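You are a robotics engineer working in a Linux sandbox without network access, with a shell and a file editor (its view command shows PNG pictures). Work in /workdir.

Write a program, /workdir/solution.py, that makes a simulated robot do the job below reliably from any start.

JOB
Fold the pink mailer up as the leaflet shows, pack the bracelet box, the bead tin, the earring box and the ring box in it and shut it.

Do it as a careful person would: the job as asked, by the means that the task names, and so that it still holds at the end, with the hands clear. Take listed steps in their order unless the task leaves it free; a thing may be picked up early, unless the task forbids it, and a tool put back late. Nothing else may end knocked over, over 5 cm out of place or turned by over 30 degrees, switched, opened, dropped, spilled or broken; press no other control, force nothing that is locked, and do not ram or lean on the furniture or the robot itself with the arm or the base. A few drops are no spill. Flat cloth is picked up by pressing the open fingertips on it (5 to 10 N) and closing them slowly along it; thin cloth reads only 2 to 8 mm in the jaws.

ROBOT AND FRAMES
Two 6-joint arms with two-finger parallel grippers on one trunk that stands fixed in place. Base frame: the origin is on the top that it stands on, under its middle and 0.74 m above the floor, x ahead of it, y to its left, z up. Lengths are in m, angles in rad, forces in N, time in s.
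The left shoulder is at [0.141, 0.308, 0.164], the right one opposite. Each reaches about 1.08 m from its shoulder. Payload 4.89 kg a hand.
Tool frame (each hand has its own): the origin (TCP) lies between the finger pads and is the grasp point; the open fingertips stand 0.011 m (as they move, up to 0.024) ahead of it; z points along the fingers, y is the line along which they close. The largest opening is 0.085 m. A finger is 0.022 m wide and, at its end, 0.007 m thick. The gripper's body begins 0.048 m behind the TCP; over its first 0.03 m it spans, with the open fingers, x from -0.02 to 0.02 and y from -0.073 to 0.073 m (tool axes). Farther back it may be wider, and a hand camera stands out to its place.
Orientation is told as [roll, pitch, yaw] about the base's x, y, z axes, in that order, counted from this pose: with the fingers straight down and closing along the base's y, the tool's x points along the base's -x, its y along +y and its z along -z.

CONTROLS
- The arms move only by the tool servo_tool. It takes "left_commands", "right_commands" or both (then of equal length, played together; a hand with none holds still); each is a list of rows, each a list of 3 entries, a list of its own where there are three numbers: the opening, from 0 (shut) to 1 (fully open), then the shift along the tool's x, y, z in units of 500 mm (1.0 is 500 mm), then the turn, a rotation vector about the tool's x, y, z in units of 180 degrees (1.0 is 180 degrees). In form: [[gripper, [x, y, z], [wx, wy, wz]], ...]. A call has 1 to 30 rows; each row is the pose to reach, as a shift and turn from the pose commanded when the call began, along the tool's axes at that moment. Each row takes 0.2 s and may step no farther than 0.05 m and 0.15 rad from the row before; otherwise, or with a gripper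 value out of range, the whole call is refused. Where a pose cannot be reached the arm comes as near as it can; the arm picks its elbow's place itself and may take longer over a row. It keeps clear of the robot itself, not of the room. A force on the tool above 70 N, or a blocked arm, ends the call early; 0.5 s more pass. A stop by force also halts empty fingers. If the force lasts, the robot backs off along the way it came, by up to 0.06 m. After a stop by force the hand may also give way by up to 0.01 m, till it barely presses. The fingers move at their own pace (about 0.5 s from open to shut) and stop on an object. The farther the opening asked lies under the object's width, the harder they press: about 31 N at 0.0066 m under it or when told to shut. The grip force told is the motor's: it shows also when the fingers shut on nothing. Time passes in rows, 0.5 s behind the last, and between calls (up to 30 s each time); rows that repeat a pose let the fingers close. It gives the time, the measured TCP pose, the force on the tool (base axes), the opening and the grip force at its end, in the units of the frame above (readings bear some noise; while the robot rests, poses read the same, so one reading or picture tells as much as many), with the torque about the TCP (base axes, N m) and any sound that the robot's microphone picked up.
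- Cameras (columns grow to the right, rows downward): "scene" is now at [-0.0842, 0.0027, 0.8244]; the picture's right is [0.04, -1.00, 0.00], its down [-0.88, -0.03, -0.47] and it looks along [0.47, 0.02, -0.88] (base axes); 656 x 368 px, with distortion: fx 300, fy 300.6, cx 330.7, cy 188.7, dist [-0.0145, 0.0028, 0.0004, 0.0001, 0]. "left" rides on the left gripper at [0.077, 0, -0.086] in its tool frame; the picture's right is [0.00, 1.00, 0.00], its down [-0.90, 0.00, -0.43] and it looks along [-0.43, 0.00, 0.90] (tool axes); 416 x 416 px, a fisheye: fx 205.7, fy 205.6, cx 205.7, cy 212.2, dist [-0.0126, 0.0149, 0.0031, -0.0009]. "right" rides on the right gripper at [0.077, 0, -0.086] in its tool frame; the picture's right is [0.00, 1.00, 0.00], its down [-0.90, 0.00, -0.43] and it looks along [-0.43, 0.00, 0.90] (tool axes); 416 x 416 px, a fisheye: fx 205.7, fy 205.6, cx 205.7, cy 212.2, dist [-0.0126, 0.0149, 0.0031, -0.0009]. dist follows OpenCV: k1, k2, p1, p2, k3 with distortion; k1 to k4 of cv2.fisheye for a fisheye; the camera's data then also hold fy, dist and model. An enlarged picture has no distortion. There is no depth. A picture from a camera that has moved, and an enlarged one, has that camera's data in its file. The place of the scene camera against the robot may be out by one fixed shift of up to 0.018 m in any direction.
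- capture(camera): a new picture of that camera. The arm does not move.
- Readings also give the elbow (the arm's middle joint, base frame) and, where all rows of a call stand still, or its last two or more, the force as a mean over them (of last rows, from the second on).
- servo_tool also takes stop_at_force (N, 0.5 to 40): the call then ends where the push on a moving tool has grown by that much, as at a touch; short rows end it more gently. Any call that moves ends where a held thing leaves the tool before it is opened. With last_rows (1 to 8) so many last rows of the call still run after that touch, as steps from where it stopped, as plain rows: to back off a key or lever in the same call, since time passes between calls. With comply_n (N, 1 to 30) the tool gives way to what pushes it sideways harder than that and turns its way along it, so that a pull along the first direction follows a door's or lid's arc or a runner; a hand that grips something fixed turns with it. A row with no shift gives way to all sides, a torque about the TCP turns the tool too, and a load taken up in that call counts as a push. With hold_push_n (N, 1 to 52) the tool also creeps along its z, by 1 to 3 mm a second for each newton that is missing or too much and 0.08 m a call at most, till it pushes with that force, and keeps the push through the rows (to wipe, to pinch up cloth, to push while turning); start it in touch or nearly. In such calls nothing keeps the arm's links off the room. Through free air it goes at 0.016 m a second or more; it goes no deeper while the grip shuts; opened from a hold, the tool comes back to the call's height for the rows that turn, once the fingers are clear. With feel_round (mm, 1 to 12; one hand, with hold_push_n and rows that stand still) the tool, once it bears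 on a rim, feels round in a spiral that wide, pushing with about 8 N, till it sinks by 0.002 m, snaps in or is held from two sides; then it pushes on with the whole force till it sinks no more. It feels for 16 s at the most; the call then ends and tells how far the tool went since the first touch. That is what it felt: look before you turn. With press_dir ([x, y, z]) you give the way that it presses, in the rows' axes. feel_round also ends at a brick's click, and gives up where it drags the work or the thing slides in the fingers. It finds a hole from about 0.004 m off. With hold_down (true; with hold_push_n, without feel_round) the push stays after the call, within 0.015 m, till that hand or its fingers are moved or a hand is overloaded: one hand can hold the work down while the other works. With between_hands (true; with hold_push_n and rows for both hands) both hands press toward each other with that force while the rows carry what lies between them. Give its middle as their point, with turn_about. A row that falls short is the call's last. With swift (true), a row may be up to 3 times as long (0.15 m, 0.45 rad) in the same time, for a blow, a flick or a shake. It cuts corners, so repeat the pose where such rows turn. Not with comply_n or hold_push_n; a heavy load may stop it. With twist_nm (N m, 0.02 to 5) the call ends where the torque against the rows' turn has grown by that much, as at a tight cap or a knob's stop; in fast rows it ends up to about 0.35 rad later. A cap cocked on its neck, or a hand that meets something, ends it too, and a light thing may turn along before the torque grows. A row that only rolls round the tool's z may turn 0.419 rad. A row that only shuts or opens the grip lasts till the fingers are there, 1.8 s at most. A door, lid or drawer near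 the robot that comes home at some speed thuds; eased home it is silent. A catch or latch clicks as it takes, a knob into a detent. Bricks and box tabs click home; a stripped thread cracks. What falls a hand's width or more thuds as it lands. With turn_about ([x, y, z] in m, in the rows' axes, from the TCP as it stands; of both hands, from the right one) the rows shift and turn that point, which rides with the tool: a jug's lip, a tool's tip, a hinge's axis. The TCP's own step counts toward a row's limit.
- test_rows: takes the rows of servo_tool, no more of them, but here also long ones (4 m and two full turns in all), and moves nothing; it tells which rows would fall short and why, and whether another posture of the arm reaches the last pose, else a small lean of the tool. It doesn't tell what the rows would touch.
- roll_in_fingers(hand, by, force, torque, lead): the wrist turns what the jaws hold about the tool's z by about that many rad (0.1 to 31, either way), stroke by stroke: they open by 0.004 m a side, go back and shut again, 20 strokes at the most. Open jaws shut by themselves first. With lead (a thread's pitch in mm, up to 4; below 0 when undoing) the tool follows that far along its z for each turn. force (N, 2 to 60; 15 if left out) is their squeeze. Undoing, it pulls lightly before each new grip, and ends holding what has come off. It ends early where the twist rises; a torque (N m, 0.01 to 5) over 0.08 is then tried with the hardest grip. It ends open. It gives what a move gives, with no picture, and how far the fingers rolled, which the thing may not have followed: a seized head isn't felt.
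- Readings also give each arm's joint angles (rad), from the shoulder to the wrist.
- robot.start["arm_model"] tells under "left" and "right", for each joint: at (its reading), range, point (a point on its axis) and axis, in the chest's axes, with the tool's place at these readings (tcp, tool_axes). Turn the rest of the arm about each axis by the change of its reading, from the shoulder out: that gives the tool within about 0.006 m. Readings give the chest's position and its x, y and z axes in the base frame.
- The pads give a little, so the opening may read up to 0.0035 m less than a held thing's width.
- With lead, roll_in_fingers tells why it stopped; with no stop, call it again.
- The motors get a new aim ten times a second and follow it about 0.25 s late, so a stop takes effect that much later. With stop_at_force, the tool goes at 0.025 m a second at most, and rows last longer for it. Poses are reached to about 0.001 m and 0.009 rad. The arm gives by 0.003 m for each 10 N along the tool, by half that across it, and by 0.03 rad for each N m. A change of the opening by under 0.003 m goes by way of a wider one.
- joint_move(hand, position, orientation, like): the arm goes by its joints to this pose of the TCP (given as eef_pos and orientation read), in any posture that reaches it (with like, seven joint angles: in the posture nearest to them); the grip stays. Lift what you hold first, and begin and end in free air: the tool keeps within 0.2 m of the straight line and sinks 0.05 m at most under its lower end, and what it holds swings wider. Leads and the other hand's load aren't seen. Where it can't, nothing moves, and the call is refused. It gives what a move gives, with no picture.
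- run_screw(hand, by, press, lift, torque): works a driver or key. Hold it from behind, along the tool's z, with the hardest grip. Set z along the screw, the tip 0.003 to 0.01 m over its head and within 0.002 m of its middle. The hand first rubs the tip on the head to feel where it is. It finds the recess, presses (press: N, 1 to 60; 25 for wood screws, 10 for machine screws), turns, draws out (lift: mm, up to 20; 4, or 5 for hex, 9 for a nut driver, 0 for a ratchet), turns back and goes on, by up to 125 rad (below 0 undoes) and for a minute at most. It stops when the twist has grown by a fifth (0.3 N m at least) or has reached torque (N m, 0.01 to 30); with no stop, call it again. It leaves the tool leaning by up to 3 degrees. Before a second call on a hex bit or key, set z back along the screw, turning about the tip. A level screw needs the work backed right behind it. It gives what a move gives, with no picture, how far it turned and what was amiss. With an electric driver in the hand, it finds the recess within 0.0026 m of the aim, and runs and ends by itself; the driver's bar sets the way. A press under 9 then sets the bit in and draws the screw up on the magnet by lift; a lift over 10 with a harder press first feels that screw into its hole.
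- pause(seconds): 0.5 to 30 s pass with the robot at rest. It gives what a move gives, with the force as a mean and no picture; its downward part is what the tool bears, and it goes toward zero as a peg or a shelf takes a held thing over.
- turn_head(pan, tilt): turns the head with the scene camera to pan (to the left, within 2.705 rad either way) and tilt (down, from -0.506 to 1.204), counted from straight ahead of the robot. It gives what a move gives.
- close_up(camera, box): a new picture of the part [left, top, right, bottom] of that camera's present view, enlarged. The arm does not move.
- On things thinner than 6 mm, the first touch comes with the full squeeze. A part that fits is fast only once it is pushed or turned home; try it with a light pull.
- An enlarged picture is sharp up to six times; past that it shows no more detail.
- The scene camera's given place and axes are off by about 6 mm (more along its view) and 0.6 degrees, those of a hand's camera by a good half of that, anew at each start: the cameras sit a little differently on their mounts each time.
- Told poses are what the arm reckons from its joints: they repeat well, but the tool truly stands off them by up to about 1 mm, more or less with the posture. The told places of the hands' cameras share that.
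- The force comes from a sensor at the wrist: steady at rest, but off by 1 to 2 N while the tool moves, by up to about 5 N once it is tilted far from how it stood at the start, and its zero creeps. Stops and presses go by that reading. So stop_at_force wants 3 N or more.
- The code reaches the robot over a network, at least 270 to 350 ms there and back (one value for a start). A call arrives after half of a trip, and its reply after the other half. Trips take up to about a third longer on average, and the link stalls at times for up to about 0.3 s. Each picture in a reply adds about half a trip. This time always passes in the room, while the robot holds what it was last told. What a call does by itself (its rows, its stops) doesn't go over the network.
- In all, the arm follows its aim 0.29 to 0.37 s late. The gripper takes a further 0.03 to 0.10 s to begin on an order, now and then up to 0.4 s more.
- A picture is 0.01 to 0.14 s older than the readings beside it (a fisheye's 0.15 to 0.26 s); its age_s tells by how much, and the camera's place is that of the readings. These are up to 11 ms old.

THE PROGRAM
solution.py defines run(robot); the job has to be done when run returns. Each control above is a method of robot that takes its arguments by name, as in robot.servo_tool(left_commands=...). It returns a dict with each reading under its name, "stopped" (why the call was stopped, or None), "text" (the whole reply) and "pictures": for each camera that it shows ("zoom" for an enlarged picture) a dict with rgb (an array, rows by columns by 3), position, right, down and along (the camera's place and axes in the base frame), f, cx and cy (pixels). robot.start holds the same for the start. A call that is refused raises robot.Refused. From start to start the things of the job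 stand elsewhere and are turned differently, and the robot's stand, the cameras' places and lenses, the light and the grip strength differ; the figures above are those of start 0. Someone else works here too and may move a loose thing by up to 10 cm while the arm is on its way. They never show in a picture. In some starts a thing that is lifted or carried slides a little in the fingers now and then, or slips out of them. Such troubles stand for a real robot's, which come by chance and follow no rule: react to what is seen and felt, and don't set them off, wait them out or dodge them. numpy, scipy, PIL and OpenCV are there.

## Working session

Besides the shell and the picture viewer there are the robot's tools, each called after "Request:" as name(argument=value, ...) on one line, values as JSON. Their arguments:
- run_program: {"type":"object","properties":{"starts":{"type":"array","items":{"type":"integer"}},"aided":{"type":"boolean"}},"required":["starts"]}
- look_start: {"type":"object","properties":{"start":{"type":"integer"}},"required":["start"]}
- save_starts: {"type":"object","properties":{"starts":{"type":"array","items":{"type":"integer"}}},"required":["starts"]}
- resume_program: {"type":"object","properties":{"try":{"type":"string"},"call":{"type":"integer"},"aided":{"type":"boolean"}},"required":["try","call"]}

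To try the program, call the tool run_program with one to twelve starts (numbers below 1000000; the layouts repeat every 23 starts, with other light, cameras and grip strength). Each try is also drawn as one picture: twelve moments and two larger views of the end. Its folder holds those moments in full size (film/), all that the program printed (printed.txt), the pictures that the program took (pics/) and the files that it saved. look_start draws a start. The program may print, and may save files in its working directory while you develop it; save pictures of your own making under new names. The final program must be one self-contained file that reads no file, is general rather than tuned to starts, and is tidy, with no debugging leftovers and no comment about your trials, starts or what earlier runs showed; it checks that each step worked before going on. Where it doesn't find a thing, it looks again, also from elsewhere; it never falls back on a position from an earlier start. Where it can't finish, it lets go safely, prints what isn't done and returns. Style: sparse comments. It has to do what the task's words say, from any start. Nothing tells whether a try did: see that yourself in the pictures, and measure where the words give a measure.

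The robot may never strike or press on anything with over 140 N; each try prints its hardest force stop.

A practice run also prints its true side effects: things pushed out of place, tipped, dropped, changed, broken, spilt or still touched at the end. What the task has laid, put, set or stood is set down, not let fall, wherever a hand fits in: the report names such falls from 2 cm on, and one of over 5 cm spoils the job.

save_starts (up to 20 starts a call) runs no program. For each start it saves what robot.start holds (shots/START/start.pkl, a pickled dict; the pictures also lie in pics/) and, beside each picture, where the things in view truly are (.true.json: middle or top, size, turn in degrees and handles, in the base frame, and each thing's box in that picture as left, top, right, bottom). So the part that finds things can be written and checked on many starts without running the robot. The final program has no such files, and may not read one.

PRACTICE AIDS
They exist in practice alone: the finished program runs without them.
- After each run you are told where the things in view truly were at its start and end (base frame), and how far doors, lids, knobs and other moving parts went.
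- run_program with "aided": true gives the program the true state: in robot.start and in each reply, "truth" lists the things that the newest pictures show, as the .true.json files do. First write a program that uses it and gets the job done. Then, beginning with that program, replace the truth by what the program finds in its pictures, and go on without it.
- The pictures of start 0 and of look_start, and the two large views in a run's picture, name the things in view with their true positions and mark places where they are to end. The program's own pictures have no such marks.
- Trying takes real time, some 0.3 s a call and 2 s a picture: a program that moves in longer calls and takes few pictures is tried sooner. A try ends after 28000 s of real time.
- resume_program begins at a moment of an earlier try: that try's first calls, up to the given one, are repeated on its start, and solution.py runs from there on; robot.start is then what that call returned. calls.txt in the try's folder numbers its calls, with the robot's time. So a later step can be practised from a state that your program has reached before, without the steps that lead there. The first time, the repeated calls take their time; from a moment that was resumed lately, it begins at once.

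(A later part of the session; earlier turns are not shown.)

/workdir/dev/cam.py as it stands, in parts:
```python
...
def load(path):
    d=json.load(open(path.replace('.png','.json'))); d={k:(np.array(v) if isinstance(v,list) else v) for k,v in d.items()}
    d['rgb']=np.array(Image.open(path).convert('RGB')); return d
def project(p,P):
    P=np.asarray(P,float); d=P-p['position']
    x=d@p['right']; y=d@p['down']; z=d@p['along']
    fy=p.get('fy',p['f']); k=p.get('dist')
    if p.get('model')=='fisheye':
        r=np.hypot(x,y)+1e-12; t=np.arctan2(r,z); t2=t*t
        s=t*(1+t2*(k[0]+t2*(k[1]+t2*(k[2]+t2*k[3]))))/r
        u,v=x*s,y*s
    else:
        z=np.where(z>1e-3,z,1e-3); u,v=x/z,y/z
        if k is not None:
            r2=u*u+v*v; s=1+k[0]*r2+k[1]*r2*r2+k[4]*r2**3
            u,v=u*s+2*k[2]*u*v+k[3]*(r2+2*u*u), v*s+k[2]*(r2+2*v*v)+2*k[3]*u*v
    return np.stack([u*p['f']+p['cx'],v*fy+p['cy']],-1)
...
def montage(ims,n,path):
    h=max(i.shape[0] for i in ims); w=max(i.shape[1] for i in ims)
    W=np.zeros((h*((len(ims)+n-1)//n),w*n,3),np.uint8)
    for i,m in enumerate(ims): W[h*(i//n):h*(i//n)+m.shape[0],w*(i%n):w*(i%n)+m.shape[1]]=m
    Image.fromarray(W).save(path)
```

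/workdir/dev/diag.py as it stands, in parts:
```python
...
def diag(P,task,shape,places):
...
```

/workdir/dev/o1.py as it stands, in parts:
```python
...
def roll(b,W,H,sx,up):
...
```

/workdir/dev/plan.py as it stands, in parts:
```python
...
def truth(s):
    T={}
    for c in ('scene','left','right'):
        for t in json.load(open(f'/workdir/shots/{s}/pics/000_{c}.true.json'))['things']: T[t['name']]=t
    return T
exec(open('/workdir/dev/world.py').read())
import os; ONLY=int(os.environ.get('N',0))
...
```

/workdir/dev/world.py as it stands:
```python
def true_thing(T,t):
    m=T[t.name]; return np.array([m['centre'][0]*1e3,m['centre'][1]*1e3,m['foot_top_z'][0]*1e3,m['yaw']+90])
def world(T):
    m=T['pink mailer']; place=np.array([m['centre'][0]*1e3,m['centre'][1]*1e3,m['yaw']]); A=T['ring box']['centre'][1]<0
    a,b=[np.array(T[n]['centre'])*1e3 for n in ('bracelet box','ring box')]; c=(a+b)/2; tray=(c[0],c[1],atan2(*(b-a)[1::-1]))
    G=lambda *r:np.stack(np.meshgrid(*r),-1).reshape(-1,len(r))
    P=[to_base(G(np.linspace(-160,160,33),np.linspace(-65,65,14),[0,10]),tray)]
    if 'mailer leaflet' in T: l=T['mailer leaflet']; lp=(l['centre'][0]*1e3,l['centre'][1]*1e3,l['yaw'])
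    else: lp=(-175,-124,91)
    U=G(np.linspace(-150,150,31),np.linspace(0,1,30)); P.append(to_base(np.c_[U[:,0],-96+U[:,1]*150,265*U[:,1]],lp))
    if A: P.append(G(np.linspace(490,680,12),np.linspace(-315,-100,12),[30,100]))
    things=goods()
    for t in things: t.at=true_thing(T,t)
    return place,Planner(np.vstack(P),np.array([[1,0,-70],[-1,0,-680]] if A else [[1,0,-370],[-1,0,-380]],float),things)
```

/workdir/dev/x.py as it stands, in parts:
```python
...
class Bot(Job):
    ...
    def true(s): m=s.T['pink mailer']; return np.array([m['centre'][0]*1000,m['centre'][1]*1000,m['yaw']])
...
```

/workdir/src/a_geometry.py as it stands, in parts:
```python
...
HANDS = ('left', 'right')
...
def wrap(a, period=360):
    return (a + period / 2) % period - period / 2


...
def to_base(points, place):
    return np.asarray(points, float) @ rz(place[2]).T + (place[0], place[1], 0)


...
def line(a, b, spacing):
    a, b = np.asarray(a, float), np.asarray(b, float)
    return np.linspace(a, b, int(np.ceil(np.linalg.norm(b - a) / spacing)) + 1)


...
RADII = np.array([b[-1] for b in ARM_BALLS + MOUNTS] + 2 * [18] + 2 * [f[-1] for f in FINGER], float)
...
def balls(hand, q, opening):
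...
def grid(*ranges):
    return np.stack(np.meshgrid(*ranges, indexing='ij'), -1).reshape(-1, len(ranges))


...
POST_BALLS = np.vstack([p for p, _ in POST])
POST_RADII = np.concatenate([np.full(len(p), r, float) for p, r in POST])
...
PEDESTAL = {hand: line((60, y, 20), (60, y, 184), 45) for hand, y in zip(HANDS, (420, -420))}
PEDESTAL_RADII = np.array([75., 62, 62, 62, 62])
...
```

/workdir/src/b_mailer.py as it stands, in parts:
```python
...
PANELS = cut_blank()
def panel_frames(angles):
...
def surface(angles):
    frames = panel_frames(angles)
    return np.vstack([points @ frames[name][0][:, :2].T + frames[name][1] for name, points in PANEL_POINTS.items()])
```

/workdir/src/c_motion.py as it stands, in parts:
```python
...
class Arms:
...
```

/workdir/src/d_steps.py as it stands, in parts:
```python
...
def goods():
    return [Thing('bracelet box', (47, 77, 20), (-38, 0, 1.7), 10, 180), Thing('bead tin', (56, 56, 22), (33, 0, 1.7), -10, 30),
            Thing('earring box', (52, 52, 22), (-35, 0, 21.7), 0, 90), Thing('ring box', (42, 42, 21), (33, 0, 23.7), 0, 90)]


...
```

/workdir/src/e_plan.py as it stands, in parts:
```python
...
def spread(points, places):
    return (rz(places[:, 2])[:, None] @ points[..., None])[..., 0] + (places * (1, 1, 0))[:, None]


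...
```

```bash
cd /workdir
cat > src/f_vision.py <<'EOF'


# Seeing. Shapes are found by their colour, then their outlines are fitted to that colour's edges.

HUES = {'bracelet box': (98, 45, 0.13), 'bead tin': (46, 22, 0.36), 'earring box': (214, 35, 0.33), 'ring box': (356, 30, 0.5)}


def balanced(rgb):
    """The picture, with its colour cast taken out by way of the green mat."""
    rgb = cv2.GaussianBlur(np.float32(rgb), (0, 0), 0.8) + 1
    red, _, blue = np.moveaxis(rgb / rgb[..., 1:2], -1, 0)
    mat = (red > 0.75) & (red < 0.94) & (blue > 0.84) & (blue < 1.1) & (rgb[..., 1] > 60) & (rgb[..., 1] < 235)
    if mat.mean() < 0.02:
        return rgb
    gain = np.float32([0.88 / np.median(red[mat]), 1, 0.95 / np.median(blue[mat])])
    return rgb * (1 + (gain - 1) * np.clip((256 - rgb) / 30, 0, 1))


class View:
    """A picture and its camera. A mount corrects the camera's told place: a shift and a turn in its own axes."""

    def __init__(self, camera, picture, mounts, known, known_radii):
        self.camera, self.picture, self.mounts = camera, picture, mounts
        self.origin = 1000 * np.array(picture['position'])
        self.axes = np.array([picture[axis] for axis in ('right', 'down', 'along')])
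        self.rgb = balanced(picture['rgb'])
        self.hue, self.saturation, self.value = cv2.split(cv2.cvtColor(self.rgb, cv2.COLOR_RGB2HSV))
        self.size = np.array(self.hue.shape[::-1])
        self.hidden = self.discs(known, known_radii) | (cv2.erode(self.value, np.ones((5, 5))) < 14)
        self.mat = self.tinted(150, 50, 0.05) & (self.saturation < 0.33)
        self.wood = self.tinted(32, 20, 0.22)
        self.colour = functools.cache(self.colour)
        self.edges = functools.cache(self.edges)

    def project(self, points, mount=None):
        mount = self.mounts[self.camera] if mount is None else mount
        seen = ((points - self.origin) @ self.axes.T - mount[:3]) @ cv2.Rodrigues(np.radians(mount[3:]))[0]
        off, k = np.hypot(seen[..., 0], seen[..., 1]) + 1e-9, self.picture.get('dist', (0, 0))
        if self.picture.get('model') == 'fisheye':
            t = np.arctan2(off, seen[..., 2])
            t *= np.polyval([*k[::-1], 1], np.minimum(t * t, 2))
        else:
            t = off / np.maximum(seen[..., 2], 0.1 * off)
            t *= np.polyval([k[1], k[0], 1], np.minimum(t * t, 2))
        focal = self.picture['f'], self.picture.get('fy', self.picture['f'])
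        return seen[..., :2] * (t / off)[..., None] * focal + (self.picture['cx'], self.picture['cy'])

    def pixels_per_mm(self, points):
        return self.picture['f'] / np.linalg.norm(points - self.origin, axis=-1)

    def at(self, image, pixels):
        """The image's values at these pixels, and zero outside it."""
        u, v = np.moveaxis(np.clip(pixels + 1.5, 0, self.size + 1).astype(int), -1, 0)
        return np.pad(image, 1)[v, u]

    def discs(self, points, radii):
        mask = np.zeros(self.hue.shape, np.uint8)
        share = radii / np.linalg.norm(points - self.origin, axis=1)
        along = (points - self.origin) @ self.axes[2] * share / radii
        if self.picture.get('model') != 'fisheye':
            share = share / np.maximum(along, 0.6) ** 1.5
        ahead = (along > 0.1) & (share < 0.7)
        for centre, size in zip(self.project(points[ahead]), 1.15 * self.picture['f'] * share[ahead]):
            cv2.circle(mask, centre.astype(int), int(size) + 2, 1, -1)
        return mask > 0

    def cover(self, outlines):
        mask = np.zeros(self.hue.shape, np.uint8)
        for outline in outlines:
            cv2.fillPoly(mask, [np.int32(16 * outline)], 1, shift=4)
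        return mask > 0

    def tinted(self, hue, width, saturation):
        return (np.abs(wrap(self.hue - hue)) < width) & (self.saturation > saturation)

    def colour(self, name):
        """A score that is high on the thing, the pixels that are surely on it and those that are surely not."""
        red, green, blue = np.moveaxis(self.rgb, -1, 0)
        if name == 'mailer':
            score = (red + blue - 2 * green) / (green + 60)
            plain = (score < 0.03) & (green < 245) & ~self.hidden
            return np.minimum(score, 0.3), (score > 0.09) & self.tinted(345, 25, 0.07), self.mat | self.wood | plain
        if name == 'leaflet':
            paper = ~self.mat & ~self.wood & ~self.hidden & (self.saturation < 0.4)
            return (red + blue - 2 * green) / (green + 60) + self.value / 400, paper, self.mat
        if name == 'tray':
            return (red - green) / (green + 60), self.tinted(35, 30, 0.1) & ~self.hidden, self.mat
        hue, width, least = HUES[name]
        score = self.saturation * np.clip(1.5 - 1.5 * np.abs(wrap(self.hue - hue)) / width, 0, 1) / least
        return 0.2 * np.minimum(score, 2), score > 1, (score < 0.8) & ~(self.hidden & (self.value < 90))

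    def edges(self, name):
        """Points on the colour's rim and their outward normals."""
        score, inside, outside = self.colour(name)
        slope = [np.int16(cv2.Sobel(1000 * score, cv2.CV_32F, *order)) for order in ((1, 0), (0, 1))]
        v, u = np.nonzero(cv2.Canny(*slope, 100, 160, L2gradient=True))
        points, normals = np.column_stack([u, v]), -np.column_stack([s[v, u] for s in slope]).astype(float)
        normals /= np.linalg.norm(normals, axis=1, keepdims=True)
        keep = self.at(inside, points - 2.5 * normals) & self.at(outside, points + 2.5 * normals)
        return points[keep], normals[keep]

    def silhouette(self, outlines):
        """Which points of the projected outlines lie on their common rim, and the outward normals there."""
        mask, points = self.cover(outlines), np.vstack(outlines)
        normals = np.vstack([np.roll(o, -1, 0) - np.roll(o, 1, 0) for o in outlines])[:, ::-1] * (1, -1)
        normals /= np.linalg.norm(normals, axis=1, keepdims=True) + 1e-9
        side = self.at(mask, points - 2 * normals) * 1. - self.at(mask, points + 2 * normals)
        rim = np.flatnonzero(side * self.at(np.ones_like(mask), points + 3 * side[:, None] * normals))
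        return rim, normals[rim] * side[rim, None]


class Fit:
    """Moves a model, which gives outlines for its parameters, until its rim lies on the colour's edges.
    doubt: how far each parameter may be out. met, missed: the length of the edges that it explains, and of the rest.
    stray: how much of it covers what is not of its colour."""

    def __init__(self, views, name, model, start, doubt, reach, mount=lambda x, view: None):
        start, doubt = np.array(start, float), np.array(doubt, float)
        self.x, self.doubt, free = start.copy(), doubt.copy(), np.flatnonzero(doubt)
        cuts = np.cumsum([len(outline) for outline in model(start)])[:-1]
        for scale in [*np.geomspace(reach, 1.5, 9), 1.5, 1.5]:
            trials = self.x + np.vstack([0 * start, 0.1 * np.eye(len(start))[free]])
            points = [np.vstack(model(x)) for x in trials]
            firmness = np.diag(doubt[free] ** -2)
            pull = firmness @ (start - self.x)[free]
            self.met = self.missed = self.stray = 0
            for view in views:
                pixels = np.array([view.project(p, mount(x, view)) for p, x in zip(points, trials)])
                outlines, zoom = np.split(pixels[0], cuts), view.pixels_per_mm(points[0])
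                (rim, normals), (edges, edge_normals) = view.silhouette(outlines), view.edges(name)
                if scale == 1.5:
                    inner = cv2.erode(np.uint8(view.cover(outlines)), np.ones((7, 7))) > 0
                    self.stray += (inner & view.colour(name)[2]).sum() / zoom.mean() ** 2 / 10
                if not len(rim) or not len(edges):
                    self.missed += len(edges) / zoom.mean()
                    continue
                lever = (4 + 1.5 * scale) * zoom.mean()
                tree = cKDTree(np.column_stack([pixels[0, rim], lever * normals]))
                apart, k = tree.query(np.column_stack([edges, lever * edge_normals]))
                zoom, normals, pixels = zoom[rim[k]], normals[k], pixels[:, rim[k]]
                miss = ((edges - pixels[0]) * normals).sum(1) / zoom
                slope = ((pixels[1:] - pixels[0]) * normals).sum(-1) / zoom / 0.1
                blur = np.hypot(scale, 1 / zoom)
                gap = np.hypot(miss, np.maximum(apart / zoom - 4, 0)) / blur
                weight = 1 / (1 + gap ** 2) ** 2 / (30 * zoom) / (0.5 * blur) ** 2
                firmness = firmness + slope * weight @ slope.T
                pull = pull + slope * weight @ miss
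                self.met += np.sum((gap < 2) / zoom)
                self.missed += np.sum((gap >= 2) / zoom)
            self.x[free] += np.linalg.solve(firmness + np.eye(len(free)) / (4 * scale) ** 2, pull)
        self.doubt[free] = np.sqrt(np.diag(np.linalg.inv(firmness)))
        self.merit = self.met - self.missed - self.stray


def likely_place(parts, places):
    """Of the places, the one where points best lie on their images, and the mean there. parts: (view, image, points)."""
    total, count = np.zeros(len(places)), 0
    for k in range(8):
        for view, image, points in parts:
            total += view.at(image, view.project(spread(points[k::8], places))).mean(1)
            count += 1
        keep = np.argsort(-total)[:max(len(total) // 3, 30)]
        places, total = places[keep], total[keep]
    return places[0], total[0] / count


def places_in(low, high, step, yaws):
    return grid(np.arange(low[0], high[0], step), np.arange(low[1], high[1], step), yaws)


def dense(outline, spacing=5):
    outline = np.array(outline, float)
    return np.vstack([line(a, b, spacing)[:-1] for a, b in zip(outline, np.roll(outline, -1, 0))])


def level(outline, z):
    return np.column_stack([outline, np.full(len(outline), z)])


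def prism(outline, height):
    foot, top = level(outline, 0), level(outline, height)
    return [dense(face) for face in [foot, top] + [(foot[i - 1], foot[i], top[i], top[i - 1]) for i in range(len(foot))]]


def rigid(outlines):
    """A model with the parameters x, y, yaw and z."""
    return lambda x: [to_base(outline, x) + x[3] * Z for outline in outlines]


CREASES = list(PANELS)[1:]
PANEL_RIMS = {name: dense(panel[1]) for name, panel in PANELS.items()}


def mailer_model(x):
    """The parameters are the place and the angles of the creases."""
    frames = panel_frames(dict(zip(CREASES, x[3:])))
    return [to_base(points @ frames[name][0][:, :2].T + frames[name][1], x) for name, points in PANEL_RIMS.items()]
EOF
cat > dev/vt.py <<'EOF'
"""vision test helpers"""
import sys,json,time,glob,pickle; import numpy as np
exec(''.join(open(f).read() for f in sorted(glob.glob('/workdir/src/[a-f]_*.py'))))
exec(open('/workdir/dev/world.py').read())
from cam import load,montage
np.set_printoptions(precision=1,suppress=True,linewidth=200)
def truth(s):
    T={}
    for c in ('scene','left','right'):
        for t in json.load(open(f'/workdir/shots/{s}/pics/000_{c}.true.json'))['things']: T[t['name']]=t
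    return T
def known(reply):
    class R: start=reply
    a=Arms(R); B=[a.balls(h)[0] for h in HANDS]
    return np.vstack(B+[POST_BALLS,*PEDESTAL.values()]),np.concatenate([RADII,RADII,POST_RADII,PEDESTAL_RADII,PEDESTAL_RADII])
def zero(): return {c:np.zeros(6) for c in ('scene','left','right')}
def draw(v,name,outl=None,mount=None,k=1):
    im=v.picture['rgb'].copy(); _,i,o=v.colour(name)
    im[v.hidden]=im[v.hidden]*0.6; im=cv2.resize(im,None,fx=k,fy=k,interpolation=cv2.INTER_LINEAR)
    for o in outl or (): cv2.polylines(im,[np.int32(16*((v.project(o,mount)+.5)*k-.5))],True,(0,0,255),1,cv2.LINE_AA,4)
    e=np.int_((v.edges(name)[0]+.5)*k); im[e[:,1],e[:,0]]=(255,255,0)
    return im
EOF
cat > dev/v1.py <<'EOF'
from vt import *
ims=[]
for s in map(int,sys.argv[1:]):
    st=pickle.load(open(f'shots/{s}/start.pkl','rb')); T=truth(s); m=T['pink mailer']; true=np.array([m['centre'][0]*1e3,m['centre'][1]*1e3,m['yaw']])
    t0=time.time(); v=View('scene',st['pictures']['scene'],zero(),*known(st)); _,i,o=v.colour('mailer')
    pts=surface({}); pts=pts[np.random.default_rng(0).permutation(len(pts))[:240]]
    p,sc=likely_place([(v,i*1.-o,pts)],places_in((-300,-600),(700,600),20,np.arange(0,360,10))); t1=time.time()
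    f=Fit([v],'mailer',mailer_model,[*p]+[0]*len(CREASES),[30,30,10]+[0]*len(CREASES),15)
    print(s,p,round(sc,2),'err',f.x[:2]-true[:2],round(wrap(f.x[2]-true[2]),1),f.doubt[:3],'%.0f %.0f %.0f'%(f.met,f.missed,f.stray),'%.1f %.1f'%(t1-t0,time.time()-t1))
    ims.append(draw(v,'mailer',mailer_model(f.x)))
montage(ims[:12],3,'m1.png')
EOF
dev/py dev/v1.py 0 1 5 8 9 12 15 17 19 20 21 22 2 3 4 6 7 10 11 13 14 16 18
```

```text
0 [ 220 -160  120] 0.79 err [-2.3  8.9] 0.1 [0.4 0.5 0.1] 1616 285 19 0.8 0.0
1 [ 60 180 260] 0.67 err [-0.4  1.2] 0.1 [0.5 0.7 0.2] 1303 2030 33 0.6 0.0
5 [100 120 270] 0.77 err [  1.9 -24.3] 0.7 [0.5 0.7 0.2] 1413 1938 3 0.6 0.0
8 [ 240 -100   90] 0.82 err [ 6.  11.1] 0.7 [0.4 0.5 0.1] 1502 283 20 0.7 0.0
9 [140 140  30] 0.71 err [103.1 -31.7] 120.0 [1.6 1.6 0.6] 208 2857 497 0.6 0.0
12 [ 240 -120  100] 0.73 err [ 0.4 10.9] -0.1 [0.5 0.5 0.2] 1342 341 0 0.6 0.0
15 [ 60 140 280] 0.47 err [-9.   2.5] -0.4 [0.6 0.7 0.2] 972 321 5 0.6 0.0
17 [ 80 160 250] 0.72 err [12.5 -9.1] 0.8 [0.5 0.6 0.2] 1262 2290 6 0.6 0.0
19 [ 240 -140   90] 0.76 err [ 19.6 -22.2] -1.5 [0.6 0.6 0.2] 1163 413 0 0.6 0.0
20 [ 80 140 290] 0.73 err [ -3.2 -17.4] 0.3 [0.4 0.6 0.2] 1261 2341 82 0.6 0.0
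21 [ 60 140 280] 0.82 err [-12.3 -13.5] -0.2 [0.4 0.6 0.2] 1350 826 0 0.7 0.0
22 [ 200 -180   80] 0.84 err [-6.9 -6.5] -0.6 [0.5 0.6 0.2] 1437 229 0 0.6 0.0
2 [ 240 -160   80] 0.8 err [-7.  -4.5] -0.2 [0.4 0.5 0.1] 1594 219 0 0.6 0.0
3 [ 40 140 280] 0.66 err [ 9. -9.] 0.1 [0.4 0.5 0.2] 1495 1423 14 0.7 0.0
4 [ 200 -160   70] 0.81 err [-13.5 -13.9] -0.3 [0.5 0.6 0.2] 1617 322 0 0.6 0.0
6 [100 120 280] 0.68 err [-1.7  0.9] -0.0 [0.3 0.5 0.1] 1370 1800 0 0.6 0.0
7 [140 220 180] 0.65 err [89.6 73.4] -101.2 [1.1 1.4 0.5] 311 2051 971 0.6 0.0
10 [140 180  40] 0.68 err [99.8  4.8] 113.8 [1.3 1.5 0.6] 272 2837 378 0.6 0.0
11 [100 160 280] 0.73 err [  7.5 -12.5] 0.7 [0.6 0.8 0.2] 1239 2253 0 0.6 0.0
13 [ 60 160 270] 0.77 err [15.1  7.3] 1.8 [0.7 1.  0.3] 763 1939 0 0.6 0.0
14 [ 240 -100   60] 0.76 err [10.6 12.3] -2.1 [0.5 0.5 0.1] 1809 307 13 0.7 0.0
16 [ 220 -140  100] 0.76 err [-16.4  -3.4] -0.3 [0.4 0.5 0.1] 1661 1210 0 0.6 0.0
18 [100 180 300] 0.72 err [15.6  8.3] -0.0 [0.5 0.6 0.2] 1506 1518 57 0.6 0.0
```

View /workdir/m1.png

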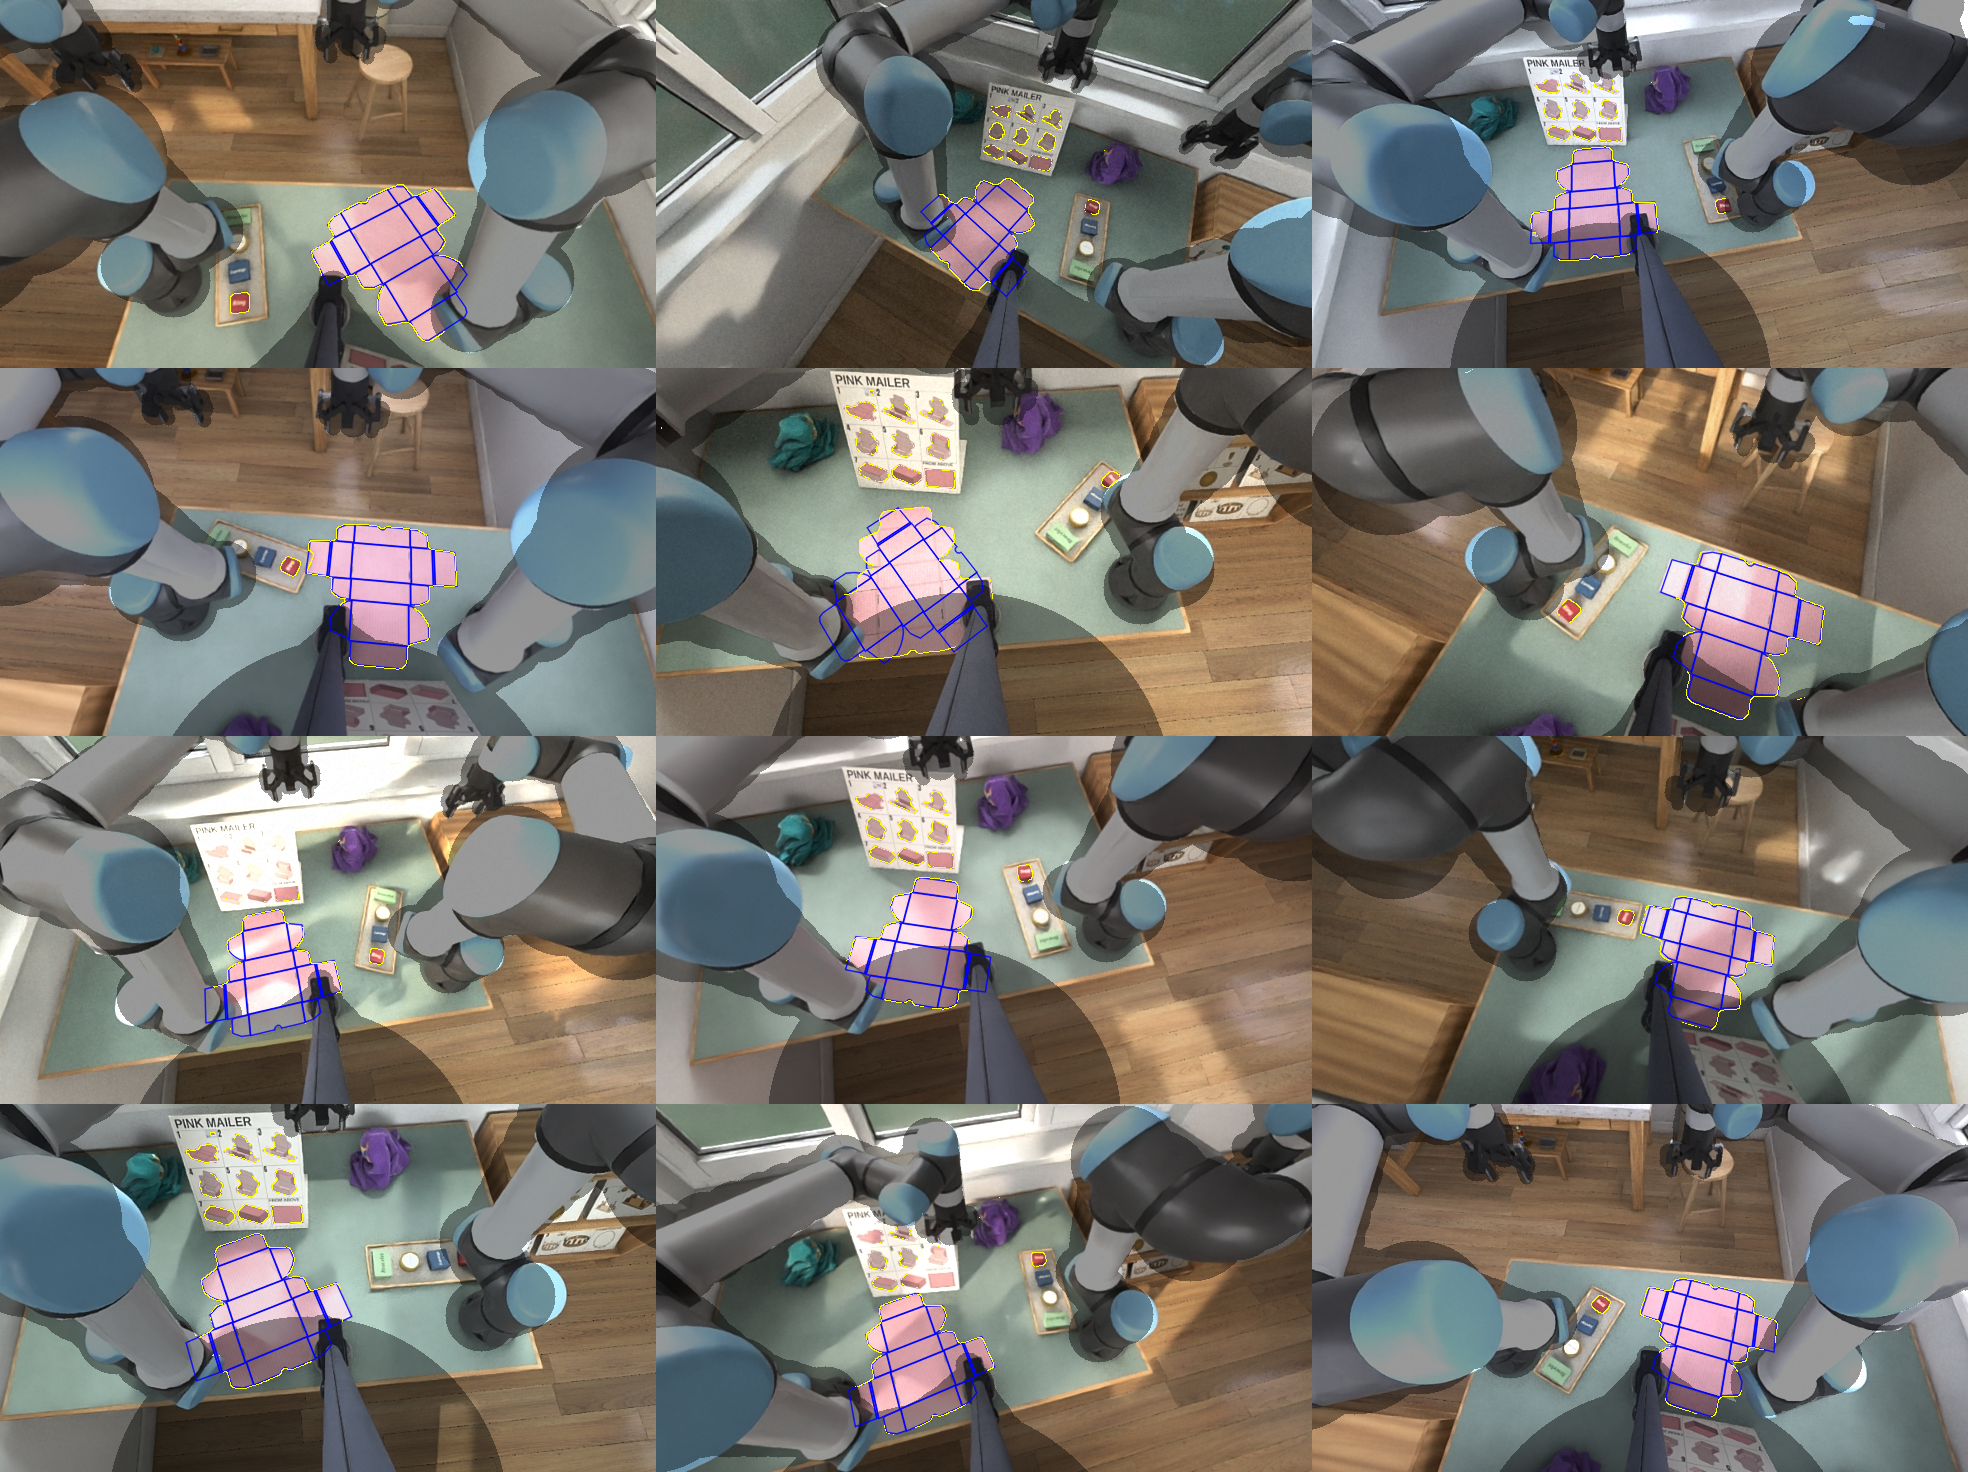

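```bash
cd /workdir; python3 - <<'EOF'
import re
s=open('src/f_vision.py').read()
a=s.index('def likely_place('); b=s.index('def places_in(')
s=s[:a]+'''def likely_places(parts, places, count):
    """Some unlike places where points best lie on their images, with the mean there. parts: (view, image, points)."""
    total = np.zeros(len(places))
    for k in range(8):
        for view, image, points in parts:
            total += view.at(image, view.project(spread(points[k::8], places))).mean(1) / 8 / len(parts)
        keep = np.argsort(-total)[:max(len(total) // 3, 400)]
        places, total = places[keep], total[keep]
    found = []
    for place, mean in zip(places, total):
        if len(found) < count and all(np.hypot(*(place - p)[:2]) > 45 or abs(wrap(place[2] - p[2])) > 25 for p, _ in found):
            found.append((place, mean))
    return found


'''+s[b:]
open('src/f_vision.py','w').write(s)
s=open('dev/vt.py').read()
s=s.replace("np.vstack(B+[POST_BALLS,*PEDESTAL.values()]),np.concatenate([RADII,RADII,POST_RADII,PEDESTAL_RADII,PEDESTAL_RADII])","np.vstack(B+[POST_BALLS[:29],*PEDESTAL.values()]),np.concatenate([RADII,RADII,POST_RADII[:29],PEDESTAL_RADII,PEDESTAL_RADII])")
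open('dev/vt.py','w').write(s)
s=open('dev/v1.py').read()
s=s.replace("pts=surface({}); pts=pts[np.random.default_rng(0).permutation(len(pts))[:240]]","pts=surface({})[::3]")
s=s.replace("p,sc=likely_place([(v,i*1.-o,pts)],places_in((-300,-600),(700,600),20,np.arange(0,360,10)))","L=likely_places([(v,i*1.-o,pts)],places_in((-300,-600),(700,600),20,np.arange(0,360,10)),10)")
s=s.replace("f=Fit([v],'mailer',mailer_model,[*p]+[0]*len(CREASES),[30,30,10]+[0]*len(CREASES),15)","F=[Fit([v],'mailer',mailer_model,[*p]+[0]*len(CREASES),[30,30,10]+[0]*len(CREASES),15) for p,_ in L]; k=np.argmax([f.merit for f in F]); f=F[k]; p,sc=L[k]; print(k,end=' ')")
open('dev/v1.py','w').write(s)
EOF
dev/py dev/v1.py 7 9 10 15 13 1 3 6 | cut -c1-120; dev/py -c "
from cam import *
montage([cv2.resize(load(f'shots/{s}/pics/000_{c}.png')['rgb'],None,fx=1.2,fy=1.2) for s,c in ((1,'left'),(1,'right'),(3,'left'),(9,'left'),(15,'left'),(15,'right'),(21,'left'),(17,'left'))],4,'m1.png')"
```

```text
0 7 [ 60 160 280] 0.7 err [11.7  6.4] -0.1 [0.5 0.7 0.2] 1187 1179 25 0.9 0.3
0 9 [ 60 180 270] 0.76 err [19.1  4.3] 0.1 [0.5 0.7 0.2] 1266 1796 0 0.7 0.3
0 10 [ 60 200 290] 0.72 err [ 8.7 20.2] -0.8 [0.5 0.6 0.2] 1352 1816 69 0.9 0.4
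3 15 [100 180 260] 0.44 err [-8.8  2.7] -0.6 [0.6 0.7 0.2] 979 314 4 0.7 0.3
0 13 [ 60 160 270] 0.8 err [15.   7.4] 1.8 [0.7 1.  0.3] 770 2090 3 0.9 0.3
0 1 [ 60 160 260] 0.68 err [-0.4  1.2] 0.1 [0.5 0.7 0.2] 1303 2030 33 0.7 0.3
7 3 [ 80 100 290] 0.6 err [ 9.1 -9.5] 0.2 [0.4 0.5 0.2] 1498 1420 14 0.8 0.3
0 6 [100 140 270] 0.74 err [-1.7  1. ] -0.0 [0.3 0.5 0.1] 1370 1800 0 0.7 0.4
```

View /workdir/m1.png

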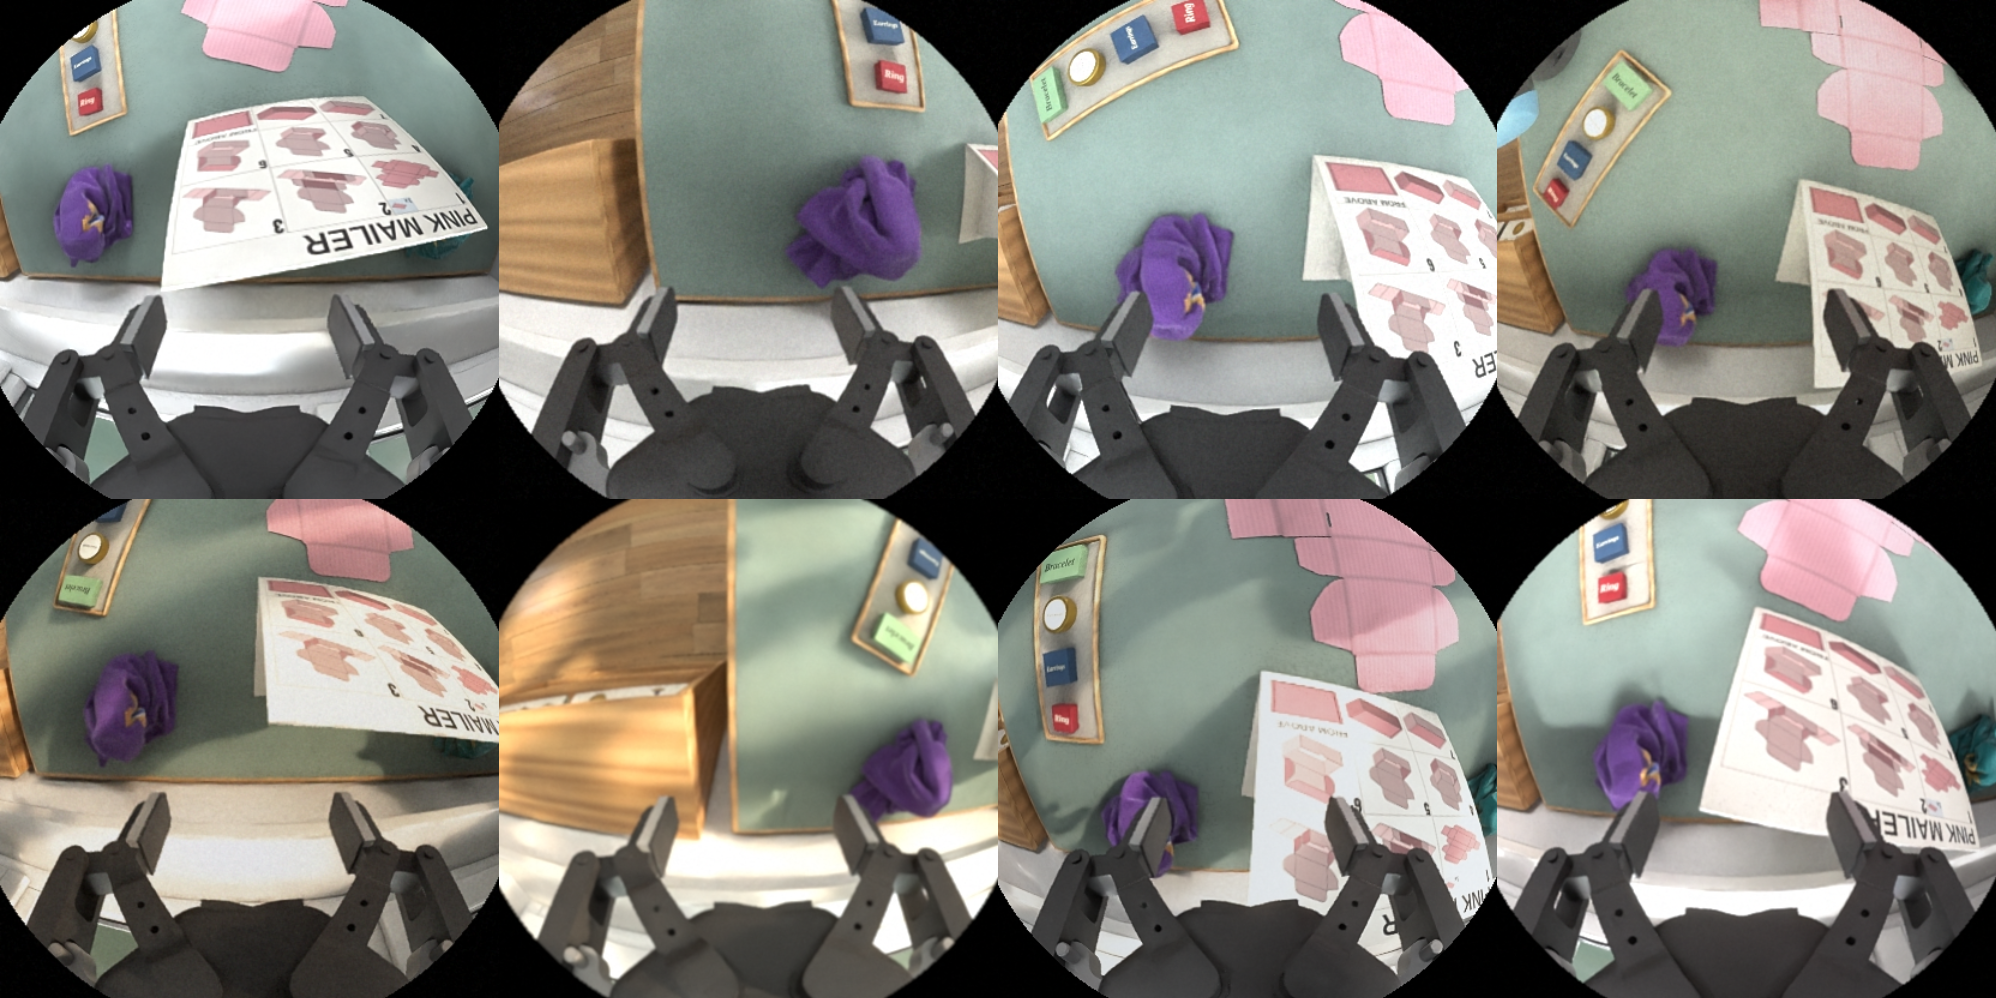

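```bash
cd /workdir; cat > dev/v2.py <<'EOF'
from vt import *
ims=[]
for s in (1,3,9,15,21,17,5,6):
    st=pickle.load(open(f'shots/{s}/start.pkl','rb')); T=truth(s); l=T['mailer leaflet']; true=np.array([l['centre'][0]*1e3,l['centre'][1]*1e3,l['yaw']])
    v=View('left',st['pictures']['left'],zero(),*known(st))
    U=dense([(-150,0),(150,0),(150,300),(-150,300)])/(1,300)
    def model(x): return [to_base(np.c_[U[:,0],x[3]+(x[4]-x[3])*U[:,1],265*U[:,1]],x),to_base(np.c_[U[:,0],x[3]+(x[5]-x[3])*U[:,1],0*U[:,1]],x)]
    f=Fit([v],'leaflet',model,[*true,-96,80,60],[3,3,.4,3,30,30],20); print(s,f.x-[*true,0,0,0],f.doubt,f.met,f.missed)
    ims.append(draw(v,'leaflet',model(f.x)))
montage(ims,4,'m1.png')
EOF
dev/py dev/v2.py
```

```text
1 [ -1.6  -0.3   0.3 -97.3  54.6  60. ] [ 2.1  0.7  0.2  2.1  2.3 30. ] 872.0333275561952 705.2213380301223
3 [ -2.   -5.    0.3 -97.8  36.5  98. ] [2.1 0.5 0.2 2.1 5.4 2.4] 653.622721819673 1007.7665757273044
9 [ -2.5  -3.7  -0.2 -97.9  51.2  93.8] [2.1 0.6 0.2 2.1 3.9 2.5] 676.5774568636941 1200.6723104020198
15 [ -1.6   1.7   0.3 -97.4  56.4  60.4] [ 2.1  0.5  0.2  2.1  2.3 28. ] 747.8921428481729 675.9576556632946
21 [  1.9   1.7   0.4 -94.1  53.   60.3] [ 2.1  0.6  0.3  2.1  3.2 29.5] 514.6304148024569 1035.844851269197
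17 [ -3.3  -1.5   0.7 -98.4  45.6  60. ] [ 2.   0.7  0.2  2.1  2.8 30. ] 723.406538333401 696.5490856582038
5 [  1.2  -2.4   0.3 -94.1  52.9  60. ] [ 2.1  0.5  0.2  2.1  3.2 30. ] 640.7933040765456 816.1384712414427
6 [ -1.3   0.2   0.3 -97.1  57.9  60. ] [ 2.1  0.7  0.2  2.1  2.3 30. ] 498.8061970358861 438.6141502402437
```

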